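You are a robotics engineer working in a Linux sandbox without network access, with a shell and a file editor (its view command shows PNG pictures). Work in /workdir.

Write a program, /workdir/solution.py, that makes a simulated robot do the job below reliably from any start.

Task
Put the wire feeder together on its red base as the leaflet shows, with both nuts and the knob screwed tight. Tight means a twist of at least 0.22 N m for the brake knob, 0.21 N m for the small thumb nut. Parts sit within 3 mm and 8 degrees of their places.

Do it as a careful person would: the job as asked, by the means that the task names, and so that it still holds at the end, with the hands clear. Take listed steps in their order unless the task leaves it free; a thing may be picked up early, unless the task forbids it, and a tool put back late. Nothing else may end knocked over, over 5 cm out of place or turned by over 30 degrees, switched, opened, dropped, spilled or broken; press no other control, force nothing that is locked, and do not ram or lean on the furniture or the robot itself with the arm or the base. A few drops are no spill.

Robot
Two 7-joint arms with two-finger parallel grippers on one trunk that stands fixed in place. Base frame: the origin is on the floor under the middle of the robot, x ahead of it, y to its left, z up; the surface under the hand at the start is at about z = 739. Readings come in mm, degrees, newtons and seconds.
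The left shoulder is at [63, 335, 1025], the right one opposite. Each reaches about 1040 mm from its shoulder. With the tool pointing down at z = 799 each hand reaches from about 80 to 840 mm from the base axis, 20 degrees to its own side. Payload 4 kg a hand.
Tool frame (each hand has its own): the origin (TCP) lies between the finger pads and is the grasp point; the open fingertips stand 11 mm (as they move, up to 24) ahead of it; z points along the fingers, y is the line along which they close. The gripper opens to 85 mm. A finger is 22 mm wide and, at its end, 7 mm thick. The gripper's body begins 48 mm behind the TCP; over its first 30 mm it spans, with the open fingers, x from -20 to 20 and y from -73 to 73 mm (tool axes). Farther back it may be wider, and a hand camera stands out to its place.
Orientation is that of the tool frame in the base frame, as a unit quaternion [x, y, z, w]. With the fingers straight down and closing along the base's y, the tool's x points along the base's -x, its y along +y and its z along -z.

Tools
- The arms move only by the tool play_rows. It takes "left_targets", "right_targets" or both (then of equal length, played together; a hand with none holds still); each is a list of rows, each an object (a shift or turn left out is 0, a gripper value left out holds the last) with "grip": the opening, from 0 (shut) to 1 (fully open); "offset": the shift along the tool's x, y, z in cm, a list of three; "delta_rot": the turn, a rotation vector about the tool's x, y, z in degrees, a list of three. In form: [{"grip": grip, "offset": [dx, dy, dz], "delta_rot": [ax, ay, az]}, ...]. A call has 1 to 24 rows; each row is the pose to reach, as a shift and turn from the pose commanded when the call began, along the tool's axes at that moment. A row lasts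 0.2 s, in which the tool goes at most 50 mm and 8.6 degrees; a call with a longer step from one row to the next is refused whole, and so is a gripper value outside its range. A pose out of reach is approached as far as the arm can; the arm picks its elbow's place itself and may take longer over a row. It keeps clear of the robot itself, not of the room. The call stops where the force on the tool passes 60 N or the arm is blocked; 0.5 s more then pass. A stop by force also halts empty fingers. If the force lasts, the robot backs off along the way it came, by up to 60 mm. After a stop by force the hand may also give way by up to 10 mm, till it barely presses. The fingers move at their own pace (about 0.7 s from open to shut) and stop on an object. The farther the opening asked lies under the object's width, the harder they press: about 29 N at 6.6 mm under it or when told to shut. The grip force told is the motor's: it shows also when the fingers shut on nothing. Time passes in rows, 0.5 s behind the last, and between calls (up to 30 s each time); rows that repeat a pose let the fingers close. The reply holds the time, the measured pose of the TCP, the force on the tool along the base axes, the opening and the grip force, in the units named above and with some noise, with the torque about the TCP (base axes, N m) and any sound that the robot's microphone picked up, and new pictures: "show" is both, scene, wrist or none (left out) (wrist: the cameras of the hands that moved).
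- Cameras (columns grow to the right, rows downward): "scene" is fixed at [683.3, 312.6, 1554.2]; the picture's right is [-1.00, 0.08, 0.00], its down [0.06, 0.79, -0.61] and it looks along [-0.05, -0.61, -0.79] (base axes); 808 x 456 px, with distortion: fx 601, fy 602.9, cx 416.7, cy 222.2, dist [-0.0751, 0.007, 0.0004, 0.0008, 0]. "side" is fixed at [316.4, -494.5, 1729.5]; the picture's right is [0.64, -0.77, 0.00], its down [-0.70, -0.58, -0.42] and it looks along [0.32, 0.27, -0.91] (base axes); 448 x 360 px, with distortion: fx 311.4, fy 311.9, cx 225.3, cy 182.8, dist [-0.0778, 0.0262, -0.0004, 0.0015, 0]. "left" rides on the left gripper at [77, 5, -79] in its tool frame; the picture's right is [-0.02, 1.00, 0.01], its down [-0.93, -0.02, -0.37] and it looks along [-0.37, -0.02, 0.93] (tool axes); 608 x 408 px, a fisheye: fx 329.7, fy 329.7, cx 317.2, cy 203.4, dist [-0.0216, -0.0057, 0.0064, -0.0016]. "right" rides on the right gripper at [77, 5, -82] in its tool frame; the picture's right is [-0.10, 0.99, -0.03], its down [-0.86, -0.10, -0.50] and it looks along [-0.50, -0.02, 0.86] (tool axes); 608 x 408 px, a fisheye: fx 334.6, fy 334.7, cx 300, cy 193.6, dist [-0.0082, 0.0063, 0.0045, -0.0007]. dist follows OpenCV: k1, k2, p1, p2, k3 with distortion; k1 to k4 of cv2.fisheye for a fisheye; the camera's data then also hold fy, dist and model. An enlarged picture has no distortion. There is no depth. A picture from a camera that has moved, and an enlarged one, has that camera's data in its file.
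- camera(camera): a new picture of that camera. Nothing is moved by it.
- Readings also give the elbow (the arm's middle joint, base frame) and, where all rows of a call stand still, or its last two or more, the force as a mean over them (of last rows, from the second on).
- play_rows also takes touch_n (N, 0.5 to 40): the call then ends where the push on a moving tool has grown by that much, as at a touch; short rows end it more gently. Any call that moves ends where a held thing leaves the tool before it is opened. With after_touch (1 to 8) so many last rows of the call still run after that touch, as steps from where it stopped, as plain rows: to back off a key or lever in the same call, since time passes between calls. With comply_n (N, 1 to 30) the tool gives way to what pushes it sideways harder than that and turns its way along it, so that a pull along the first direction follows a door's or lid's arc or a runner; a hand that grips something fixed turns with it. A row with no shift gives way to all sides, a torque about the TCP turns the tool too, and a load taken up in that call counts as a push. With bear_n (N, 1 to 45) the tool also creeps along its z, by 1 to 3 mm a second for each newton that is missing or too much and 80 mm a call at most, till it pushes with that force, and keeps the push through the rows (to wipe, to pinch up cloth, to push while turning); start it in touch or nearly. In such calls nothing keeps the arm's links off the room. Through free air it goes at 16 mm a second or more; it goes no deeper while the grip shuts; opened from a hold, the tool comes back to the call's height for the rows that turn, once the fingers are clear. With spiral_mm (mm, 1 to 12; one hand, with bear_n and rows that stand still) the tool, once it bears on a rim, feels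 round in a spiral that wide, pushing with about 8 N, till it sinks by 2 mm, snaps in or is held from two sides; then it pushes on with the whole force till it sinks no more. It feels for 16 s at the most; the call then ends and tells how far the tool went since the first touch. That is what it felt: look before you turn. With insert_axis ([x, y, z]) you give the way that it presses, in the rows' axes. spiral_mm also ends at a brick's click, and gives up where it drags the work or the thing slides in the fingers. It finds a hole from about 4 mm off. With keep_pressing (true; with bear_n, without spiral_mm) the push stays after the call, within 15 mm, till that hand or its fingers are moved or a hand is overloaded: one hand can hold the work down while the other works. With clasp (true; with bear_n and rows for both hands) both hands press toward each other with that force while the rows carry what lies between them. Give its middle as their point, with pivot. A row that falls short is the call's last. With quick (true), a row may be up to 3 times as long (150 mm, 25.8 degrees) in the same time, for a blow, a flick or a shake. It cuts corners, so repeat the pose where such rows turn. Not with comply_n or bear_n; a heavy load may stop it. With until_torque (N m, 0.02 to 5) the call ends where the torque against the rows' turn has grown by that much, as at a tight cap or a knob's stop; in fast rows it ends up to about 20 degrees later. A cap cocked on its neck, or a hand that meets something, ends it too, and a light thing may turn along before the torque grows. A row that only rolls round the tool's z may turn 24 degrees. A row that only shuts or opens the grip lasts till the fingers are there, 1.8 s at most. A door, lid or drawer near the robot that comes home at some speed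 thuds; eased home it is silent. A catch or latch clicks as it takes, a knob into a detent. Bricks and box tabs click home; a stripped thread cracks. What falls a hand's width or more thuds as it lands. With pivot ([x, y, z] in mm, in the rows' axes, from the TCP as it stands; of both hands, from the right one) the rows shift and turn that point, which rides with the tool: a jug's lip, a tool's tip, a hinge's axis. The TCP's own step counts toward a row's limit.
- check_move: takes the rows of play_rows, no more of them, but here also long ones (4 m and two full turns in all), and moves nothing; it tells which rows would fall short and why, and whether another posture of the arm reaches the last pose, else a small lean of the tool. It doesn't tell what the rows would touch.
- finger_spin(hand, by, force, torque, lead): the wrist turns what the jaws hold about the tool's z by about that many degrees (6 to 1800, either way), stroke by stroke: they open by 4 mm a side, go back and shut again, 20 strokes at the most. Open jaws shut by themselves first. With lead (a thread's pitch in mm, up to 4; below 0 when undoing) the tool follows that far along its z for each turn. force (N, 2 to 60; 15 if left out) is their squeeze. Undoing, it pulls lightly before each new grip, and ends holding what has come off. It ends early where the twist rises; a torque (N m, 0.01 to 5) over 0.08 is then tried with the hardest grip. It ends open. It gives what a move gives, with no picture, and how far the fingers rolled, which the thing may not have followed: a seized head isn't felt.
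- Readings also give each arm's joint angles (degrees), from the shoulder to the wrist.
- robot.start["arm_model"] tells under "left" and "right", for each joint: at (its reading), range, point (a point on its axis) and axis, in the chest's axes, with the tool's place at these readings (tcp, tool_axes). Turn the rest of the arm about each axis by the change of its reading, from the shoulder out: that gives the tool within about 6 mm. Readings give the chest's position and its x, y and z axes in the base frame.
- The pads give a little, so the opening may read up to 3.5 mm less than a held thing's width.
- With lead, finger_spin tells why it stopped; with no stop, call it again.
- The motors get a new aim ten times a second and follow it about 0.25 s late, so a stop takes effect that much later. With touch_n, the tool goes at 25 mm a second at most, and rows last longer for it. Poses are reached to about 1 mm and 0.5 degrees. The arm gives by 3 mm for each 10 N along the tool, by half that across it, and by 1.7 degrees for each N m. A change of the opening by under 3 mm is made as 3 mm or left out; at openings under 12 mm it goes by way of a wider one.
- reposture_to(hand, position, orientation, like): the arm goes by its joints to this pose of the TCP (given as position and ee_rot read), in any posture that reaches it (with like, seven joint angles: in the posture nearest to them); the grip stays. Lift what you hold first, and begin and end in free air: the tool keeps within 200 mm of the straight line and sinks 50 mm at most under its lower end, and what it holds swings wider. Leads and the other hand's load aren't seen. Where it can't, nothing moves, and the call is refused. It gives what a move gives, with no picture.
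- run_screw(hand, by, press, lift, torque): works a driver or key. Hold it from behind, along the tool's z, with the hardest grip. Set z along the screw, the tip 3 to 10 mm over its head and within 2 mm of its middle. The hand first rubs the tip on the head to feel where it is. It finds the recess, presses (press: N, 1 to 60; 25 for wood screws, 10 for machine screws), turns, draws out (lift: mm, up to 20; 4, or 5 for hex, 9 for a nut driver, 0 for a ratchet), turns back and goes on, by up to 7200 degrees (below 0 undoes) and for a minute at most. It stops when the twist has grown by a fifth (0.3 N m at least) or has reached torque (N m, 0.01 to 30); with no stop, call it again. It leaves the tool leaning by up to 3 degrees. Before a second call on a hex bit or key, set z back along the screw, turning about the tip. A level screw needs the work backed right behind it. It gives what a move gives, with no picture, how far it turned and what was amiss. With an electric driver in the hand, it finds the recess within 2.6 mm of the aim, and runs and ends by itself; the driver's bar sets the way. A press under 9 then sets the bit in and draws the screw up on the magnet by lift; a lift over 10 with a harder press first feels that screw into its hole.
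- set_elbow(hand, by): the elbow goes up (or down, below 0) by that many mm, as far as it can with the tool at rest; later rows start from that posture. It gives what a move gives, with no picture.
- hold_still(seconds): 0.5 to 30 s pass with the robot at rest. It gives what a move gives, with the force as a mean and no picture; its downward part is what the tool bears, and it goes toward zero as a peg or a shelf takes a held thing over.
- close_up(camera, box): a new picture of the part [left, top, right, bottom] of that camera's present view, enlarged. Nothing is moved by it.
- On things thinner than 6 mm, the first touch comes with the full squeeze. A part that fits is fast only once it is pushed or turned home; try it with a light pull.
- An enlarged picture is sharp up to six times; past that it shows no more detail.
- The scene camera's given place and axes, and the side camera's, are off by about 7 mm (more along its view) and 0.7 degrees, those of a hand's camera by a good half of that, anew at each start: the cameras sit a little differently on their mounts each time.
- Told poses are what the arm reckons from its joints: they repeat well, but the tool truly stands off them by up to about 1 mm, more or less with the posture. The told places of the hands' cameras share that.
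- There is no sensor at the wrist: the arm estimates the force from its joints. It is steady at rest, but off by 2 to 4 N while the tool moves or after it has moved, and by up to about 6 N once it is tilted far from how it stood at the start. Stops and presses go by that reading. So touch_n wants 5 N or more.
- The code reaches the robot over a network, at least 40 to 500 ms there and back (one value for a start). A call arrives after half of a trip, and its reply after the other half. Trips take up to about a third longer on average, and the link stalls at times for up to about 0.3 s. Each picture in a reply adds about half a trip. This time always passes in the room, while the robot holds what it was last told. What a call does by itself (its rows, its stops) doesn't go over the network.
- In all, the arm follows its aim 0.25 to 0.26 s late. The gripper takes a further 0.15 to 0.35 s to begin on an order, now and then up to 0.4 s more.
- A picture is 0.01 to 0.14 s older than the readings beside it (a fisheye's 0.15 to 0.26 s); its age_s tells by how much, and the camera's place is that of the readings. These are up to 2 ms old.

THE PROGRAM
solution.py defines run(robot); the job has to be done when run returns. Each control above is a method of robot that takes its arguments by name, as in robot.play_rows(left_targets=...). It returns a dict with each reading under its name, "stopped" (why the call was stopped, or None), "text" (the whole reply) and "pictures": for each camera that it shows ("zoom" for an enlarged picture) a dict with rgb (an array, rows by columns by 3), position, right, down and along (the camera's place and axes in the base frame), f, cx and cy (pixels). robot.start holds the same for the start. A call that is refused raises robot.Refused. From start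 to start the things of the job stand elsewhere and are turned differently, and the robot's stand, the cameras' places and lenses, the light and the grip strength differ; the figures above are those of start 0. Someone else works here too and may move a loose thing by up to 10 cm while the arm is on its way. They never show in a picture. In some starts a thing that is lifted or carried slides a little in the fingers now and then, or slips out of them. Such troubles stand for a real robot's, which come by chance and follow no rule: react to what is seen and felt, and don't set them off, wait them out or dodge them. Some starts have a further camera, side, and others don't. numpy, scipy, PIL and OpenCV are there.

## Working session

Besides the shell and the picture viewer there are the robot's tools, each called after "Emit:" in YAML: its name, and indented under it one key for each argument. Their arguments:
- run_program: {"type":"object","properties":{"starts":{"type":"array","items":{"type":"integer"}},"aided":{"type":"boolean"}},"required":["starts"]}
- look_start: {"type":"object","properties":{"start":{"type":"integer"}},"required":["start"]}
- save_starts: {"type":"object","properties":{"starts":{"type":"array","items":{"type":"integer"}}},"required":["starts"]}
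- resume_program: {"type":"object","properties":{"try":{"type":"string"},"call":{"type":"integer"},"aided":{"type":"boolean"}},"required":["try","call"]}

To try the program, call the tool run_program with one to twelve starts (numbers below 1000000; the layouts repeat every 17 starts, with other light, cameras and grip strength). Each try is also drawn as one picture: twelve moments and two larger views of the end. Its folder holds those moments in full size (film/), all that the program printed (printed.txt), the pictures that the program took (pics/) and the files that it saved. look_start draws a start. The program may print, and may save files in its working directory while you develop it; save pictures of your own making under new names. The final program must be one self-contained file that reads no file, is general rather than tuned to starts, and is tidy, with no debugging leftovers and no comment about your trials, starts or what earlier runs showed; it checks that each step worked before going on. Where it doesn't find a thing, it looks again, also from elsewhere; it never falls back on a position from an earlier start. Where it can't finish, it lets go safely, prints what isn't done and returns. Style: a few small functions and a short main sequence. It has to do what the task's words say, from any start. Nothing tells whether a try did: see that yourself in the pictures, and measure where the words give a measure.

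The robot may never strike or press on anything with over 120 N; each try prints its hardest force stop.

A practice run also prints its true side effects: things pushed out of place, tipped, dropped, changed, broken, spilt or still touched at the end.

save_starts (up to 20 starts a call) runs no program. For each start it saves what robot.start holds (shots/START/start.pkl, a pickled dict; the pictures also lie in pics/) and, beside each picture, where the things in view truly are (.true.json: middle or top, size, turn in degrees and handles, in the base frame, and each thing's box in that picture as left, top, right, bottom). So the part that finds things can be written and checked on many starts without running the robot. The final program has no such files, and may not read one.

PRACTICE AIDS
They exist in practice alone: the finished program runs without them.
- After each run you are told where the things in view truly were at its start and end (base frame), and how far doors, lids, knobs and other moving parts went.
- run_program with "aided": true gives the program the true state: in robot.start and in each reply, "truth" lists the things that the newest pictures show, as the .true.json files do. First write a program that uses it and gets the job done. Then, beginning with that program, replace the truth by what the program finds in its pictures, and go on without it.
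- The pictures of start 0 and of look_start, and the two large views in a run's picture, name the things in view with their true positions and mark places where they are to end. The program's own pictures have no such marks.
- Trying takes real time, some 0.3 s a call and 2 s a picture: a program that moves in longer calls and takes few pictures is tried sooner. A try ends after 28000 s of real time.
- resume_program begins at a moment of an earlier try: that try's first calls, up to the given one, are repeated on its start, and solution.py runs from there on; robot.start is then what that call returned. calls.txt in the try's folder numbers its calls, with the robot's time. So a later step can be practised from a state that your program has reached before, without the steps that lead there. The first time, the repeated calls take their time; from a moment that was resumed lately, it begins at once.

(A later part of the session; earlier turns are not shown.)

```bash
cd /workdir && cat src/40_hand.py src/50_base.py src/60_room.py
```

```text
# ---------------------------------------------------------------- the arms

UPPER_ARM, FOREARM, WRIST_TO_TCP = 420.8, 314.4, 309.5
FULLY_OPEN = 85.0


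def fingertip(width):
    """How far ahead of the TCP the fingertips are at this opening."""
    return math.sqrt(57.5 ** 2 - (min(width, FULLY_OPEN) / 2 - 5.5) ** 2) - 33.1


def finger_blocks(width):
    w, tip = width / 2, fingertip(width)
    link = block((-14, 14), (w, w + 31), (-68 - w / 2, tip - 38))
    link[2::4, 1] = 66
    one = [block((-11, 11), (w, w + 7), (tip - 38, tip)), block((-8, 8), (w + 7, w + 13), (tip - 38, tip - 6)),
           link, block((-14, 14), (40, 66), (-90, -68 - w / 2)), block((-20, 20), (0, 40), (-90, -48))]
    return one + [solid * (1, -1, 1) for solid in one]


@functools.cache
def hand_points(width):
    """Points all over the fingers, the gripper's body, its cameras and the wrist."""
    boxes = [block((-54, -32), (-20, 20), (-119, -81)), block((38, 100), (-19, 19), (-120, -78)), block((38, 76), (-47, 47), (-168, -133))]
    body = lathe(*((38 if z > -200 else 43, z) for z in range(-340, -89, 10)))[::2]
    return np.concatenate([body] + [filled(solid, np.interp(solid[:, 2].mean(), (-70, 0), (10, 3.5))) for solid in finger_blocks(width) + boxes])


class Hand:
    def __init__(self, robot, side):
        self.robot, self.side, self.sign = robot, side, 1 if side == "left" else -1
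        self.shoulder = np.array([60.0, 330.0 * self.sign, robot.start["chest position"][2]])
        self.note(robot.start)
        self.aim = self.T
        place = (330, 520, 1100) if side == "left" else (380, -230, 1100)
        self.rest = tool_pose(place, self.outward(place))
        self.lens = robot.start["pictures"][side]
        self.mount = inv(self.T) @ camera_pose(self.lens)
        self.correction, self.doubt, self.tint = np.eye(4), 7.0, np.ones(3)

    def note(self, reply):
        self.T = pose(reply[self.side + "_position"])
        self.T[:3, :3] = Rotation.from_quat(reply[self.side + "_ee_rot"]).as_matrix()
        self.width, self.joints = reply[self.side + "_width"], np.array(reply[self.side + "_joint angles"])
        self.twist, self.stopped = reply[self.side + "_ft_torque"][2], reply["stopped"]

    def posture(self, T):
        """The joint angles for a tool pose with the elbow straight up, or None if it is out of reach."""
        arm = moved(T, (0, 0, -WRIST_TO_TCP)) - self.shoulder
        span, swing = norm(arm), bearing(arm)
        if not 360 < span < 726:
            return None
        lift = math.degrees(math.acos(arm[2] / span)
                            - math.acos((UPPER_ARM ** 2 + span ** 2 - FOREARM ** 2) / (2 * UPPER_ARM * span)))
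        elbow = math.degrees(math.acos((span ** 2 - UPPER_ARM ** 2 - FOREARM ** 2) / (2 * UPPER_ARM * FOREARM)))
        R = pose(turn=(0, -lift - elbow, 0)) @ pose(turn=(0, 0, -swing)) @ T
        roll = (bearing(R[:, 2]) + 90) % 180 - 90
        R = pose(turn=(0, 0, -roll)) @ R
        bend, spin = bearing((R[2, 2], R[0, 2])), bearing((-R[1, 1], -R[1, 0]))
        if abs(bend) > 110 or abs(spin) > 150:
            return None
        return np.array([-self.sign * swing, lift, 0, elbow, self.sign * roll, bend, self.sign * spin])

    def tool_at(self, joints):
        a, b, c, d, e, f, g = joints * (-self.sign, 1, self.sign, 1, self.sign, 1, self.sign)
        T = pose(self.shoulder)
        for roll, bend, length in ((a, b, UPPER_ARM), (c, d, FOREARM), (e, f, WRIST_TO_TCP)):
            T = T @ pose(turn=(0, 0, roll)) @ pose(turn=(0, bend, 0)) @ pose((0, 0, length))
        return T @ pose(turn=(0, 0, g + 180))

    def outward(self, point):
        return bearing(np.asarray(point)[:2] - self.shoulder[:2])

    def drawn_back(self, T, z, reach):
        """The pose raised to at least z and brought within `reach` of the shoulder."""
        arm = T[:2, 3] - self.shoulder[:2]
        return nudged(T, (*(unit(arm) * min(0, reach - norm(arm))), max(0, z - T[2, 3])))

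    def sweep(self, start, end):
        """The tool's poses between two postures."""
        count = math.ceil((abs(end - start) * (1, 1, 1, 1, 0.5, 0.5, 0.15)).max() / 1.5)
        return map(self.tool_at, np.linspace(start, end, count + 1)[1:])

    def route(self, joints, goal, is_free, splits=3):
        """Poses through which the arm can swing from this posture to the goal; None if it finds none."""
        start, end = self.tool_at(joints), self.posture(goal)
        if end is None or not is_free(goal):
            return None
        if all(T[2, 3] > min(start[2, 3], goal[2, 3]) - 25 and is_free(T) for T in self.sweep(joints, end)):
            return [goal]
        middle = start @ pose(*np.divide(way_between(start, goal), 2))
        first = splits and self.route(joints, middle, is_free, splits - 1)
        second = first and self.route(self.posture(middle), goal, is_free, splits - 1)
        return first + second if second else None

    def swing_to(self, T, splits=2):
        """A long move, made by the joints so that the elbow stays up and off the walls."""
        joints = self.posture(T)
        if joints is None or splits < 0:
            raise Setback("the arm finds no way")
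        try:
            self.note(self.robot.reposture_to(hand=self.side, position=T[:3, 3].tolist(), like=joints.tolist(),
                                              orientation=Rotation.from_matrix(T[:3, :3]).as_quat().tolist()))
        except self.robot.Refused:
            self.swing_to(self.tool_at((self.joints + joints) / 2), splits - 1)
            self.swing_to(T, splits - 1)
        self.aim = self.T if self.stopped else T
        if self.stopped:
            raise Setback(f"the arm was stopped: {self.stopped}")

    def park(self):
        self.swing_to(self.rest)

    def play(self, rows, **options):
        self.note(self.robot.play_rows(**{self.side + "_targets": rows}, **options))
        step = pose(10 * np.array(rows[-1].get("offset", (0, 0, 0))), rows[-1].get("delta_rot", (0, 0, 0)))
        self.aim = self.T if self.stopped else self.aim @ step

    def glide_to(self, T, step=25.0, rest=0, **options):
        """A short straight move."""
        shift, turn = way_between(self.aim, T)
        count = int(np.clip(math.ceil(max(norm(shift) / step, norm(turn) / 6)), 1, 24 - rest))
        shares = np.minimum(np.arange(1, count + rest + 1) / count, 1)
        self.play([{"offset": (shift * s / 10).round(2).tolist(), "delta_rot": (turn * s).round(1).tolist()}
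                   for s in shares], **options)

    def feel_for_hole(self):
        self.play([{}] * 10, bear_n=8, spiral_mm=3)
        self.aim = nudged(self.aim, (self.T - self.aim)[:3, 3])

    def grip(self, width):
        self.play([{"grip": min(float(width) / FULLY_OPEN, 1.0)}])

    def look(self, middle, radius):
        """An enlarged picture of a ball round `middle`, taken once the arm is at rest."""
        self.note(self.robot.hold_still(seconds=0.5))
        p = moved(inv(self.T @ self.mount @ self.correction), middle)
        size, f = np.array(self.lens["rgb"].shape[1::-1]), self.lens["f"]
        uv = (self.lens["cx"], self.lens["cy"]) + f * unit(p[:2]) * math.atan2(norm(p[:2]), p[2])
        uv = np.clip(uv, 20, size - 20)
        half = np.minimum(f * math.atan2(radius, norm(p)), np.minimum(uv, size - uv))
        box = np.r_[uv - half, uv + half].astype(int).tolist()
        return View(self, self.robot.close_up(camera=self.side, box=box)["pictures"]["zoom"])

    def viewpoint(self, target, distance, heading, tilt):
        """The tool pose that has the target this far from the camera, in the part of its view free of fingers."""
        T = tool_pose(target, heading, tilt)
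        return T @ pose(-self.mount[:3, 3] - distance * unit(np.array([-0.22, 0, 1])))


# ---------------------------------------------------------------- finding the base

MAP_CORNER, MAP_SIZE = np.array([200, -860]), (1000, 1400)


def flattened(view, z):
    """The picture laid onto the level z as a map of one pixel a mm, and where that map is valid."""
    H = view.from_plane(z) @ np.array([[1, 0, MAP_CORNER[0]], [0, 1, MAP_CORNER[1]], [0, 0, 1.0]])
    return warped(view.rgb, H, MAP_SIZE), warped(view.clear, H, MAP_SIZE)


def scan_table(hand, variant):
    """Overlapping pictures of the whole work area; each variant takes them from other places."""
    views, columns = [], list(enumerate(np.linspace(-1, 1, 7)))
    for x_eye, x_target, row in ((400, 500, columns), (540, 820, columns[::-1])):
        for number, across in row:
            stagger = 35 * (-1) ** (number + variant)
            eye = np.array([x_eye + stagger, -10 + 230 * across, TABLE_GUESS + 450 + 30 * (variant % 3)])
            target = np.array([x_target, -130 + 470 * across, TABLE_GUESS])
            sight = target - eye
            tilt = 12 + math.degrees(math.acos(-unit(sight)[2]))
            T = hand.viewpoint(target, norm(sight), bearing(sight), tilt)
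            if hand.posture(T) is not None:
                hand.swing_to(T)
                views.append(hand.look(target, 0.55 * norm(sight)))
    return views


def spot_base(views):
    """The place, direction (but for a half turn) and scale of the long red plate."""
    maps = [flattened(view, TABLE_GUESS + PLATE_TOP) for view in views]
    red = sum((redness(rgb) - np.median(redness(rgb)[valid > 0]) > 0.16) * valid for rgb, valid in maps)
    mask = (red > 0.5 * sum(valid for _, valid in maps)).astype(np.uint8)
    found = []
    for contour in cv2.findContours(mask, cv2.RETR_EXTERNAL, cv2.CHAIN_APPROX_SIMPLE)[0]:
        middle, (a, b), angle = cv2.minAreaRect(contour)
        if 220 < max(a, b) < 340 and 65 < min(a, b) < 125:
            guess = pose((*(MAP_CORNER + middle), TABLE_GUESS), (0, 0, angle + 90 * (b > a)), max(a, b) / 275)
            found.append((cv2.contourArea(contour) / (a * b), guess))
    if not found:
        raise Setback("the red base is not in sight")
    return max(found, key=lambda item: item[0])[1]


def find_base(views):
    guess = spot_base(views)
    fits = [fit_outlines(views, BASE_OUTLINES, lambda x: nudged(guess, x[:3], (0, 0, flip + x[3]), 1 + x[4]),
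                         (10, 10, 10, 5, 0.05), (20, 12, 8)) for flip in (0, 180)]
    return max(fits, key=lambda fit: fit[1].sum())[0]


def find_base_again(views, base):
    seen = spot_base(views)
    turn = (bearing(seen[:, 0]) - bearing(base[:, 0]) + 90) % 180 - 90
    guess = nudged(base, (*(seen - base)[:2, 3], 0), (0, 0, turn))
    return fit_outlines(views, BASE_OUTLINES, lambda x: nudged(guess, (x[0], x[1], 0), (0, 0, x[2])), (10, 10, 5), (20, 10, 5))[0]


def calibrate(hand, base, far_views):
    """Looks at the base from all sides, and finds how the camera truly sits and where the base is."""
    middle, views = moved(base, (0, 0, PLATE_TOP)), list(far_views)
    for distance, turn, tilt in ((240, 135, 0), (310, 45, 0), (240, -45, 0), (260, -80, 45), (310, -135, 0)):
        hand.swing_to(hand.viewpoint(middle, distance, hand.outward(middle) + turn, tilt))
        views.append(hand.look(middle, 160))

    def place(x):
        hand.correction = pose(x[5:8], x[8:])
        return nudged(base, x[:3], (0, 0, x[3]), 1 + x[4])

    base, support = fit_outlines(views, BASE_OUTLINES, place, (10, 10, 10, 5, 0.05, 5, 5, 5, 1, 1, 1), (24, 14, 8, 4, 3))
    if support.mean() < 0.5:
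        raise Setback("the pictures of the base do not agree")
    table = np.median([view.rgb[::8, ::8] for view in views[len(far_views):]], (0, 1, 2))
    hand.doubt, hand.tint = 0.7, table / table.max()
    return base


# ---------------------------------------------------------------- what is in the way

AMPLE, SCANT = 12.0, 2.5


def blurred(image, sigma):
    return cv2.GaussianBlur(image, (0, 0), sigma)


def relief(views, table):
    """Points on the edges of all that stands on the table: along each ray, the level at which the views agree."""
    eye = pose(np.mean([view.T[:3, 3] for view in views], 0), (180, 0, 0)) @ pose(turn=(0, 32, 0))
    P, size, details = np.array([[260, 0, 300], [0, 260, 380], [0, 0, 1]]) @ inv(eye)[:3], (580, 840), []
    for view in views:
        detail = blurred(view.shade, 1.0) - blurred(view.shade, 2.2)
        details.append(view.clear * detail / np.sqrt(blurred(detail ** 2, 3) + 0.005 ** 2))
    levels = table + np.arange(-20, 300, 4)
    best, usual, level, picture = np.zeros((4, *size[::-1]), np.float32)
    for z in levels:
        count, total, power = np.zeros((3, *size[::-1]), np.float32)
        for view, detail in zip(views, details):
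            H = view.from_plane(z) @ inv(np.c_[P[:, :2], P[:, 2] * z + P[:, 3]])
            layer = warped(detail, H, size)
            count += layer != 0
            total += layer
            power += layer ** 2
        agreement = blurred((total ** 2 - power) / np.maximum(count - 1, 1), 2) / (blurred(power, 2) + 0.05 * count + 0.3)
        usual += np.maximum(agreement, 0) / len(levels)
        better = agreement > best
        best[better], level[better], picture[better] = agreement[better], z, (total / (count + 0.01))[better]
    sure = np.where((best > 0.55) & (usual < 0.4 * best), level, 0).astype(np.int16)
    cv2.filterSpeckles(sure, 0, 90, 5)
    v, u = np.nonzero((sure > 0) & (np.hypot(*np.gradient(picture)) > 0.45))
    rays = np.c_[u, v, np.ones(len(u))] @ inv(P[:, :3]).T
    points = eye[:3, 3] + rays * ((level[v, u] - eye[2, 3]) / rays[:, 2])[:, None]
    return points[np.unique(points // 3, axis=0, return_index=True)[1]]


def walls_in(points, table, base):
    """The walls along the table's right and far edges, as rows (a, b, c) with a x + b y + c > 0 on this side."""
    edges = points[abs(points[:, 2] - table) < 10, :2]
    right, lines = edges[edges[:, 1] < base[1, 3] - 100], []
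    for angle in np.radians(np.arange(-30, 30, 0.25)):
        inward = np.array([-math.sin(angle), math.cos(angle)])
        counts, offsets = np.histogram(right @ inward, np.arange(-1500, 500, 2))
        counts = np.convolve(counts, np.ones(5), "same")
        lines.append((counts.max(), *inward, -offsets[counts.argmax()] - 3))
    _, a, b, c = max(lines)
    return np.array([[a, b, c], [-b, a, np.percentile(edges @ (b, -a), 99) - 10]])


def standing(points, table):
    """Those points that are joined to the table; the others are mismatches."""
    points = points[points[:, 2] > table + 6]
    cells = tuple(((points - points.min(0)) // 12).astype(int).T)
    grid = np.zeros(np.max(cells, 1) + 1, bool)
    grid[cells] = True
    groups = ndimage.label(grid, np.ones((3, 3, 3)))[0][cells]
    return points[np.isin(groups, groups[points[:, 2] < table + 45])]


class Obstacles:
    def __init__(self, points, walls, table):
        self.tree, self.walls, self.table = cKDTree(points), walls, table

    def distances(self, points, most):
        to_things = self.tree.query(points, distance_upper_bound=most)[0]
        to_walls = (points[:, :2] @ self.walls[:, :2].T + self.walls[:, 2]).min(1)
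        return np.minimum(np.minimum(to_things, to_walls), most)

    def room(self, T, shape):
        """The least free space round points that ride with the tool; those far up the hand need more."""
        points, margin = moved(T, shape), 0.07 * np.clip(10 - shape[:, 2], 0, 250)
        if (points[:, 2] - self.table < 0.6 * margin - 0.5).any():
            return -math.inf
        return min((self.distances(points, 30) - margin).min(), AMPLE)
```

```bash
cd /workdir && cat src/70_parts.py src/80_bench.py
```

```text
# ---------------------------------------------------------------- finding the parts

def edge_directions(shade):
    """The doubled direction of the edges as a vector, of length near 1 on the crest of a clear edge."""
    gx, gy = (cv2.Sobel(shade, cv2.CV_32F, *order, scale=1 / 8) for order in ((1, 0), (0, 1)))
    power = gx * gx + gy * gy
    return np.array([gx * gx - gy * gy, 2 * gx * gy]) / (cv2.dilate(power, np.ones((5, 5))) + 0.022 ** 2)


def stencil(part, level, slant, cell):
    """The edge directions of a part's outline and holes, cast at a slant onto a level."""
    reach, total = int(1.1 * norm(part.kind.half) * (1 + 2 * norm(slant)) / cell) + 3, 0
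    weights = [1.0] + [0.35] * (len(part.outlines) - 1)
    for weight, (solid, _) in zip(weights, part.outlines):
        points, image = moved(part.T, solid) - (*part.T[:2, 3], level), np.zeros((8 * reach + 4,) * 2, np.float32)
        corners = 4 * ((points[:, :2] + slant * points[:, 2:]) / cell + reach) + 2
        cv2.fillConvexPoly(image, cv2.convexHull(corners.astype(np.int32)), 1.0)
        edges = edge_directions(cv2.resize(image, None, fx=0.25, fy=0.25, interpolation=cv2.INTER_AREA))
        total = total + weight / sum(weights) * edges / norm(edges, axis=0).sum()
    return total


def hues(views, points):
    """The warmth, greenness and brightness at these points against the table's, as logarithms."""
    shown = [view for view in views if view.shows(view.pixels(points)).mean() > 0.5] or views
    red, green, blue = np.log(np.median([view.tones(points) for view in shown], 0)).T
    return np.c_[red - blue, green - (red + blue) / 2, np.max([red, green, blue], 0).clip(max=0.4)]


def colour_likeness(views, part):
    """Near 1 if the colour is right and no leaves grow from the thing, as from a hub of the other kit."""
    face = moved(part.T, 0.72 * part.kind.points)
    face[:, 2] = part.points[:, 2].max() if part.way_up else part.T[2, 3]
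    miss = (np.median(hues(views, face), 0) - part.kind.colour) / (0.25 + 0.35 * abs(part.kind.colour[0]), 0.3, 0.6)
    leaves = hues(views, part.T[:3, 3] + lathe((24, 0)))[:, 1] > 0.4
    return math.exp(-(miss ** 4).sum()) * (not (leaves & np.roll(leaves, 24)).any())


def matches(views, kind, lying, reach, cell):
    """Scored sightings of a kind of part, within `reach` of the pose `lying` and on the same face."""
    sample, size = Part(kind, lying), (int(2 * reach / cell),) * 2
    grid = np.array([[cell, 0, lying[0, 3] - reach], [0, cell, lying[1, 3] - reach], [0, 0, 1]])
    level = lying[2, 3] if kind.round and not sample.way_up else sample.points[:, 2].max() - 0.5
    edges, count = 0, 0
    for view in views:
        H = view.from_plane(level) @ grid
        shown = warped(view.clear, H, size)
        edges, count = edges + shown * edge_directions(warped(view.shade, H, size, cv2.BORDER_REPLICATE)), count + shown
    edges /= np.maximum(count, min(len(views), 3))
    sight = lying[:3, 3] - views[0].T[:3, 3]
    slant = sight[:2] / -sight[2] * (len(views) == 1)
    span = 1 if kind.round and sample.way_up else 360 if len(kind.holes) > 1 else 180
    poses = [nudged(lying, turn=(0, 0, turn)) for turn in np.arange(0, span, math.degrees(2.2 * cell / kind.half.max()))]
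    best, which = np.zeros(size, np.float32), np.zeros(size, int)
    for number, T in enumerate(poses):
        score = sum(cv2.filter2D(e, -1, s) for e, s in zip(edges, stencil(Part(kind, T), level, slant, cell)))
        which[score > best], best = number, np.maximum(best, score)
    peaks = np.argwhere((best > 0.15) & (best == cv2.dilate(best, np.ones((21, 21)))))
    found = []
    for v, u in sorted(peaks, key=lambda peak: -best[tuple(peak)])[:60]:
        part = Part(kind, nudged(poses[which[v, u]], (u * cell - reach, v * cell - reach, 0)))
        found.append((best[v, u] * colour_likeness(views, part), part))
    return sorted((item for item in found if item[0] > 0.12), key=lambda item: -item[0])


def wrong_way_round(view, part):
    """Whether a guide's green band, or a nut's collar, shows that its ends are the other way round."""
    kind, top = part.kind, part.kind.half[2]
    if not kind.holes and not part.way_up:
        band = kind.points[kind.points[:, 2] == top]
        greens = [max(hues([view], moved(part.T, band * (0.7, 0.7, share)))[:, 1].mean() for share in end * np.linspace(0.4, 1, 20))
                  for end in (1, -1)]
        return greens[1] > greens[0]
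    if kind.collar and part.way_up:
        ends = [fit_outlines([view], [(lathe((radius, top - 0.3)), 0), kind.outlines[1]], lambda x: nudged(part.T, (*x, 0)),
                             (2, 2), (16, 8, 4))[1][0] for radius in (COLLAR_RADIUS,)]
        return ends[0] > 0.5
    return False


# ---------------------------------------------------------------- the work bench

DETOURS = [(0, 1100), (110, 1100), (110, 800), (110, 700), (160, 620), (160, 520), (240, 620), (330, 500)]


class Bench:
    """What is known of the base, of the parts and of all that is in the way."""

    def __init__(self, hand):
        self.hand, self.base, self.surveys, self.stale = hand, None, 0, True
        self.loose, self.fitted, self.empty_places, self.hold = [], [], [], None

    @property
    def seated(self):
        return [Part(part.kind, self.base @ part.T) for part in self.fitted]

    def survey(self, wanted):
        """Looks over the whole table; the `wanted` kind is sought on all its faces."""
        if self.base is None:
            self.hand.park()
        else:
            self.travel(self.hand.rest)
        if not self.hold:
            self.hand.grip(FULLY_OPEN)
        self.surveys += 1
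        views = scan_table(self.hand, self.surveys - 1)
        if self.base is None:
            self.base = calibrate(self.hand, find_base(views), views)
            self.table, self.scale = self.base[2, 3], norm(self.base[:3, 0])
            self.front = moved(self.base, PLATE)[:, 0].min()
        else:
            self.base = find_base_again(views, self.base)
        self.loose = self.sightings(views, wanted)
        points = relief(views, self.table)
        points = points[(abs(moved(inv(self.base), points)[:, :2]) > PLATE[-1, :2] + 8).any(1)]
        for part in self.loose:
            points = points[cKDTree(part.points).query(points)[0] > 12 + 0.15 * part.kind.half.max()]
        self.walls = walls_in(points, self.table, self.base)
        self.others = standing(points[(points[:, :2] @ self.walls[:, :2].T + self.walls[:, 2] > 25).all(1)], self.table)
        self.stale = False

    def resting(self, kind, face, xy, level):
        T = pose((*xy, level), scale=self.scale) @ face
        return lifted(T, level - moved(T, kind.points)[:, 2].min())

    def sightings(self, views, wanted):
        """The likeliest loose parts, of each kind as many as are not yet on the base."""
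        missing = {kind: len(kind.places) - sum(part.kind is kind for part in self.fitted) for kind in LEAFLET}
        found, parts = [], []
        for kind in filter(missing.get, LEAFLET):
            for face in kind.faces if kind is wanted else kind.faces[:1]:
                lying = self.resting(kind, face, (650, -160), self.table)
                for score, part in matches(views, kind, lying, 650, max(1, kind.half.max() / 30)):
                    doubts = sum(apart(part.T, T) < 10 for T in self.empty_places) + (not part.way_up)
                    found.append((score * 0.7 ** (doubts + (apart(part.T, self.base) / 520) ** 6), score, part))
        for _, score, part in sorted(found, key=lambda item: -item[0]):
            if score > 0.18 and missing[part.kind] and not any(other.encloses(part.T[:3, 3]) for other in parts + self.seated):
                missing[part.kind] -= 1
                parts.append(part)
        return parts

    def inspect(self, part):
        """Takes a close look at a loose part and puts its pose right; True if it lay about as expected."""
        kind, level = part.kind, part.points[:, 2].min()
        view = self.hand.look(part.T[:3, 3], kind.half.max() + 30)
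        found = []
        for face in kind.faces:
            lying = self.resting(kind, face, part.T[:2, 3], level)
            for _, seen in matches([view], kind, lying, 1.5 * kind.half.max() + 25, max(0.4, kind.half.max() / 50))[:3]:
                seen.T, support = fit_outlines([view], seen.outlines, lambda x: nudged(seen.T, (x[0], x[1], 0), (0, 0, x[2])),
                                               (2, 2, 3), (16, 10, 6, 4))
                found.append((support[0] + 0.1 * seen.way_up * support[-1] - apart(seen.T, part.T) / 250, seen))
        merit, seen = max(found, key=lambda item: item[0], default=(0, None))
        if merit < 0.55:
            self.empty_places.append(part.T)
            raise Setback(f"the {kind.name} is not where it was seen")
        expected = apart(seen.T, part.T) < 6 and abs(seen.way_up) == abs(part.way_up)
        part.T = seen.T @ pose(turn=(180 * wrong_way_round(view, seen), 0, 0))
        self.front = min(self.front, part.T[0, 3])
        return expected

    def check_base(self, seat):
        """Finds the base anew from where the hand is; False if it is not where it was."""
        view = self.hand.look(moved(self.base, (*seat[:2, 3], PLATE_TOP)), 150)
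        for part in self.seated + [Part(self.hold.load.kind, view.tool @ self.hold.load.T)]:
            view.hide(part.T, part.kind.points, 1.5)
        base, support = fit_outlines([view], BASE_OUTLINES, lambda x: nudged(self.base, (x[0], x[1], 0), (0, 0, x[2])),
                                     (2, 2, 1), (16, 8, 4, 3))
        if support[0] > 0.6:
            self.base = base
        return support[0] > 0.6

    def obstacles(self, without=None):
        parts = [part.points for part in self.loose + self.seated if part is not without]
        return Obstacles(np.concatenate([self.others, moved(self.base, BASE_POINTS)] + parts), self.walls, self.table)

    def travel(self, goal, opening=0):
        """Takes the hand to about `goal` by the most direct way on which it and its load clear everything."""
        hand, obstacles = self.hand, self.obstacles()
        if opening and abs(opening - hand.width) > 2:
            hand.grip(opening)
        if apart(hand.aim, goal) < 6 and abs(hand.aim - goal)[:3, :3].max() < 0.06:
            return
        shape = np.concatenate([hand_points(round(hand.width))] + ([self.hold.load.points] if self.hold else []))
        needed = min(obstacles.room(hand.aim, shape), obstacles.room(goal, shape), 10) - 2
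        for height, reach in DETOURS:
            way, joints = [hand.aim], hand.joints
            for T in [hand.drawn_back(end, self.table + height, reach) for end in (hand.aim, goal)] + [goal]:
                if np.allclose(T, way[-1]):
                    continue
                leg = hand.route(joints, T, lambda at: obstacles.room(at, shape) > needed)
                if leg is None:
                    break
                way, joints = way + leg, hand.posture(T)
            else:
                for T in way[1:]:
                    hand.swing_to(T)
                return
        raise Setback("there is no free way for the hand")
```

```bash
cd /workdir && cat src/90_planning.py src/92_handling.py src/99_main.py
```

```text
# ---------------------------------------------------------------- choosing a grip

HOVER = 50.0
TILTS = (0, 10, -10, 20, -20, 28, 35, -35, 42, 48, -42, 55, 60, 64)


@dataclass
class Hold:
    """A way to take a part. `load` is the part in the tool's frame once the fingers are shut."""
    T: np.ndarray
    tilt: float
    opening: float
    width: float
    load: Part

    def tool(self, part_pose):
        return part_pose @ inv(self.load.T)

    def leaves_room(self, part, obstacles):
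        """Whether the shutting fingers keep the part off its neighbours."""
        before, after = (obstacles.distances(points, 5).min() for points in (part.points, moved(self.T, self.load.points)))
        return after > before - 0.5


def room_at(hand, obstacles, T, opening):
    """The free space for the hand as it comes straight down to T."""
    ends = T, lifted(T, HOVER)
    if any(hand.posture(end) is None for end in ends):
        return -math.inf
    return min(obstacles.room(end, hand_points(round(opening))) for end in ends)


def grips(hand, part, tilts, makeshift):
    """All grips on a part with what speaks against each, the plainest first.

    Only a makeshift grip is higher than usual or off the middle, or shoves or turns the part as it shuts.
    """
    kind, tall, outward = part.kind, np.ptp(part.points[:, 2]), hand.outward(part.T[:, 3])
    heights = [tall / 2] if part.way_up < 1 else {max(kind.toe, 3), max(kind.toe, tall - 7, 3)} if makeshift else [kind.toe]
    disc = kind.round and part.way_up
    if disc:
        headings = outward + np.arange(-135, 136, 5)
    else:
        headings = bearing(part.T[:, 0 if part.way_up else 2]) + np.arange(0, 360, 90 if part.way_up else 180)
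    offsets = (0, -45, 45) if makeshift and kind.half[0] > 60 else [0]
    shoves = (0, -10, 10) if makeshift and disc else [0]
    skews = range(-24, 25, 8) if makeshift and not disc else [0]
    options = np.array(list(itertools.product(headings, tilts, heights, offsets, shoves, skews, (14, 8))))
    flaws = abs(wrapped(options - (outward, 0, 0, 0, 0, 0, 14))) / (60, 15, 8, 30, 5, 8, 2.5)
    return sorted(zip(flaws.sum(1) + flaws[:, 0] * flaws[:, 1], options.tolist()))


def hold_by(part, heading, tilt, height, offset, shove, skew, play):
    points = part.points
    square = tool_pose((*moved(part.T, (offset, 0, 0))[:2], points[:, 2].min() + height), heading)
    shut, shoved = (square @ pose((0, shove, 0), (0, 0, turn)) for turn in (skew, skew / 2))
    between, width = moved(inv(shut), points), np.ptp(points @ square[:3, 1])
    corner = np.sign(tilt) * max(0, 11 - (height - 1.5) / max(abs(math.sin(math.radians(tilt))), 1e-6))
    lean = pose(turn=(0, tilt, 0)) @ pose((corner, 0, -fingertip(width)))
    opening = 2 * abs(between[abs(between[:, 0]) < 14, 1]).max() + play
    return Hold(shut @ lean, tilt, opening, width, Part(part.kind, inv(shut @ lean) @ shoved @ inv(square) @ part.T))


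def holds(hand, obstacles, part, tilts, makeshift=False):
    """The ways to grip a part, the best first."""
    found = []
    for flaws, grip in grips(hand, part, tilts, makeshift):
        while found and found[-1][0] >= AMPLE - flaws:
            yield found.pop()[1]
        hold = hold_by(part, *grip)
        room = room_at(hand, obstacles, hold.T, hold.opening) if hold.opening <= FULLY_OPEN else 0
        if room >= SCANT and hold.leaves_room(part, obstacles):
            found = sorted(found + [(room - flaws, hold)], key=lambda item: item[0])
    yield from (hold for _, hold in reversed(found))


def over_base(bench, kind):
    """How far over its seat a part clears everything on the base."""
    return (82 - kind.seat) * bench.scale


def seating(bench, hold, seat):
    """Of the turns in which the part fits its seat, the best for the hand; None if it can manage none."""
    hand, kind, obstacles, found = bench.hand, hold.load.kind, bench.obstacles(), []
    turns = (0,) if kind.holes else (0, 180)
    if kind.round:
        turns = bearing(bench.base[:, 0]) - bearing(hold.tool(bench.base @ seat)[:, 0]) + np.arange(0, 360, 15)
    for turn in turns:
        T = hold.tool(bench.base @ seat @ pose(turn=(0, 0, turn)))
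        if hand.posture(T) is not None and hand.posture(lifted(T, over_base(bench, kind))) is not None:
            room, roll = obstacles.room(T, hand_points(round(hold.width + 4))), hand.posture(T)[6]
            found.append((-abs(roll - STROKE / 3) if kind.pitch else min(room, 6) - abs(roll) / 120, turn))
    return seat @ pose(turn=(0, 0, max(found)[1])) if found else None


def direct_hold(bench, obstacles, part, seat):
    upright = holds(bench.hand, obstacles, part, [0]) if part.way_up == 1 else []
    return next((hold for hold in itertools.islice(upright, 8) if seating(bench, hold, seat) is not None), None)


def free_spots(bench, obstacles, hold):
    """A few roomy places on the table for a held part, well within reach and not far out of its way."""
    spots = block(np.arange(max(bench.front, 400), 750, 10), np.arange(-650, 200, 10), [bench.table + 10])
    spots = spots[abs(norm(spots[:, :2] - bench.hand.shoulder[:2], axis=1) - 560) < 120]
    spots = spots[(abs(moved(inv(bench.base), spots)[:, :2]) > PLATE[-1, :2]).any(1)]
    detour = norm(spots - hold.T[:3, 3], axis=1) + norm(spots - bench.base[:3, 3], axis=1)
    room = obstacles.distances(spots, hold.load.kind.half.max() + 55) - 0.05 * detour
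    for _ in range(10):
        best = spots[room.argmax()]
        room[norm(spots - best, axis=1) < 60] = -math.inf
        yield best[:2]


def set_downs(bench, obstacles, hold, tilt):
    """Poses in which a held part can be set down with the tool at this tilt."""
    shape = np.concatenate([hold.load.points, finger_blocks(hold.width)[0] + (0, 0, 1)])
    for turn, spot in itertools.product((0, -20, 20, -45, 45, -80, 80, -120, 120), free_spots(bench, obstacles, hold)):
        T = tool_pose((0, 0, 0), bench.hand.outward(spot) + turn, tilt)
        T = nudged(T, (*(spot - (T @ hold.load.T)[:2, 3]), bench.table + 0.3 - moved(T, shape)[:, 2].min()))
        placed = Part(hold.load.kind, T @ hold.load.T)
        if room_at(bench.hand, obstacles, T, hold.opening) > 8 and obstacles.distances(placed.points, 30).min() > 20:
            yield placed


def turn_over(bench, obstacles, part):
    """A hold, and a pose to set the part down in, that turn it a quarter toward upright; None if there are none."""
    for hold in holds(bench.hand, obstacles, part, (55, 48, -35, -42)) if part.way_up < 1 else ():
        tilt = hold.tilt - math.copysign(90, hold.tilt)
        if round((tool_pose((0, 0, 0), 0, tilt) @ hold.load.T)[2, 2]) > part.way_up:
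            for placed in set_downs(bench, obstacles, hold, tilt):
                return hold, placed
    return None


def next_move(bench, part, seat):
    """How to take the part, and where to set it down for a better grip (None if it can go straight to its seat)."""
    obstacles = bench.obstacles(without=part)
    if hold := direct_hold(bench, obstacles, part, seat):
        return hold, None
    if move := turn_over(bench, obstacles, part):
        return move
    for hold in itertools.islice(holds(bench.hand, obstacles, part, TILTS, makeshift=True), 6):
        for placed in set_downs(bench, obstacles, hold, hold.tilt):
            if direct_hold(bench, obstacles, placed, seat) or turn_over(bench, obstacles, placed):
                return hold, placed
    bench.empty_places.append(part.T)
    raise Setback(f"the hand cannot get at the {part.kind.name}")


# ---------------------------------------------------------------- handling the parts

STROKE = 180


def check_grip(bench):
    hold = bench.hold
    if not hold.width - 4 < bench.hand.width < hold.opening - 3:
        bench.hold = None
        raise Setback(f"the {hold.load.kind.name} is not in the fingers")


def check_load(bench):
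    """Sees how the part truly lies in the fingers."""
    check_grip(bench)
    load = bench.hold.load
    view = bench.hand.look(moved(bench.hand.aim, load.T[:3, 3]), min(load.kind.half.max() + 16, 70))
    T, support = fit_outlines([view], load.kind.outlines, lambda x: view.tool @ nudged(load.T, (x[0], x[1], 0)),
                              (3, 0.3), (24, 12, 6))
    load.T = inv(view.tool) @ T


def take(bench, part, hold):
    hand = bench.hand
    hand.glide_to(lifted(hold.T, np.ptp(part.points[:, 2]) + 5), step=5, touch_n=12)
    if not hand.stopped:
        hand.glide_to(hold.T, step=4, rest=1, touch_n=12)
    if apart(hand.T, hold.T) > 2.5:
        raise Setback(f"the fingers met something over the {part.kind.name}")
    hand.grip(0)
    bench.loose.remove(part)
    bench.hold = hold
    check_grip(bench)
    hand.glide_to(lifted(hold.T, HOVER), step=12)
    check_grip(bench)


def let_go(bench, play, rise):
    bench.hand.grip(bench.hand.width + play)
    bench.hold = None
    bench.hand.glide_to(lifted(bench.hand.aim, rise), step=12)


def set_down(bench, placed):
    T = bench.hold.tool(placed.T)
    bench.travel(lifted(T, HOVER))
    check_grip(bench)
    bench.hand.glide_to(lifted(T, 8), step=5, touch_n=12)
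    bench.hand.glide_to(T, step=2, rest=1, touch_n=8)
    let_go(bench, 10, HOVER)
    placed.T = lifted(placed.T, bench.table - placed.points[:, 2].min())
    bench.loose.append(placed)


def fetch(bench, part, seat):
    """Gets the part into the hand so that it can go on its seat, by way of the table if need be."""
    settled = False
    for _ in range(14):
        hold, stopover = next_move(bench, part, seat)
        bench.travel(lifted(hold.T, HOVER), hold.opening)
        if not settled:
            settled = bench.inspect(part)
            continue
        take(bench, part, hold)
        if stopover is None:
            return
        set_down(bench, stopover)
        part, settled = stopover, False
    raise Setback(f"no good grip on the {part.kind.name}")


def hover_over(bench, seat):
    """Brings the held part over its seat, and returns the tool's pose for the seat itself."""
    for _ in range(2):
        place = seating(bench, bench.hold, seat)
        if place is None:
            raise Setback("the seat is out of reach")
        bench.travel(lifted(bench.hold.tool(bench.base @ place), over_base(bench, bench.hold.load.kind)))
        check_grip(bench)
        if bench.check_base(seat):
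            check_load(bench)
            return bench.hold.tool(bench.base @ place)
        bench.survey(None)
    raise Setback("the base is not where it was seen")


def put_on(bench, seat):
    """Lowers the held part to its seat, or to the start of its thread; returns the tool's height for the seat."""
    hand, kind = bench.hand, bench.hold.load.kind
    for _ in range(3):
        T = hover_over(bench, seat)
        hand.glide_to(lifted(T, (kind.mouth - kind.seat) * bench.scale + 4), step=8, rest=4)
        for feeling in range(4):
            if feeling:
                hand.feel_for_hole()
            hand.glide_to(lifted(hand.aim, T[2, 3] - hand.aim[2, 3]), step=1.5, rest=2, touch_n=7)
            check_grip(bench)
            if hand.T[2, 3] < T[2, 3] + kind.thread * bench.scale + 2.5:
                return T[2, 3]
        hand.glide_to(lifted(hand.aim, T[2, 3] - hand.aim[2, 3] + over_base(bench, kind)), step=5)
    raise Setback(f"the {kind.name} does not go on")


def stroke(hand, width, sink, first):
    """One turn of the wrist with the hardest grip; returns the twist that it meets at the end."""
    back = [] if first else [{"grip": (width + 8) / FULLY_OPEN}] + [
        {"delta_rot": [0, 0, -STROKE * k / 9]} for k in range(1, 10)] + [{"grip": 0, "delta_rot": [0, 0, -STROKE]}]
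    hand.play(back + [{"offset": [0, 0, round(sink * min(k / 9, 1) / 10, 2)],
                       "delta_rot": [0, 0, STROKE * (min(k / 9, 1) - (not first))]} for k in range(1, 12)])
    return hand.twist


def screw_down(bench, home):
    hand, kind = bench.hand, bench.hold.load.kind
    lead = kind.pitch * STROKE / 360
    for number in range(math.ceil((hand.T[2, 3] - home) / lead) + 6):
        stroke(hand, bench.hold.width, np.clip(hand.aim[2, 3] - home, 0, lead), number == 0)


def height_over_seat(bench, part):
    """How far over its seat a part that was let go sits; raises a Setback if it is not there."""
    view = bench.hand.look(part.T[:3, 3], part.kind.half.max() + 20)
    T, support = fit_outlines([view], part.kind.outlines, lambda x: lifted(part.T, x[0]), (3,), (16, 10, 6))
    return T[2, 3] - part.T[2, 3]


def fit_part(bench, kind, place):
    if bench.stale:
        bench.survey(kind)
    parts = [part for part in bench.loose if part.kind is kind]
    if not parts:
        raise Setback(f"no {kind.name} is in sight")
    seat = pose((*place, kind.seat + kind.half[2]))
    fetch(bench, min(parts, key=lambda part: norm(part.T[:3, 3] - bench.hand.shoulder)), seat)
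    home = put_on(bench, seat)
    if kind.pitch:
        screw_down(bench, home)
    let_go(bench, 7, over_base(bench, kind))
    height_over_seat(bench, Part(kind, bench.base @ seat))
    bench.fitted.append(Part(kind, seat))


# ---------------------------------------------------------------- the job

def recover(bench):
    """Frees the hand after a setback."""
    bench.stale = True
    if bench.hold:
        set_down(bench, next(set_downs(bench, bench.obstacles(), bench.hold, bench.hold.tilt)))
    elif bench.hand.T[2, 3] < TABLE_GUESS + 100:
        bench.hand.grip(bench.hand.width + 8)
        bench.hand.glide_to(lifted(bench.hand.aim, HOVER))


def persist(bench, kind, place):
    for _ in range(3):
        try:
            fit_part(bench, kind, place)
            return True
        except Setback as setback:
            print(f"{kind.name}: {setback}")
            recover(bench)
    return False


def run(robot):
    Hand(robot, "left").park()
    bench = Bench(Hand(robot, "right"))
    for kind in LEAFLET:
        for place in kind.places:
            if not persist(bench, kind, place):
                return
    bench.travel(bench.hand.rest)
```

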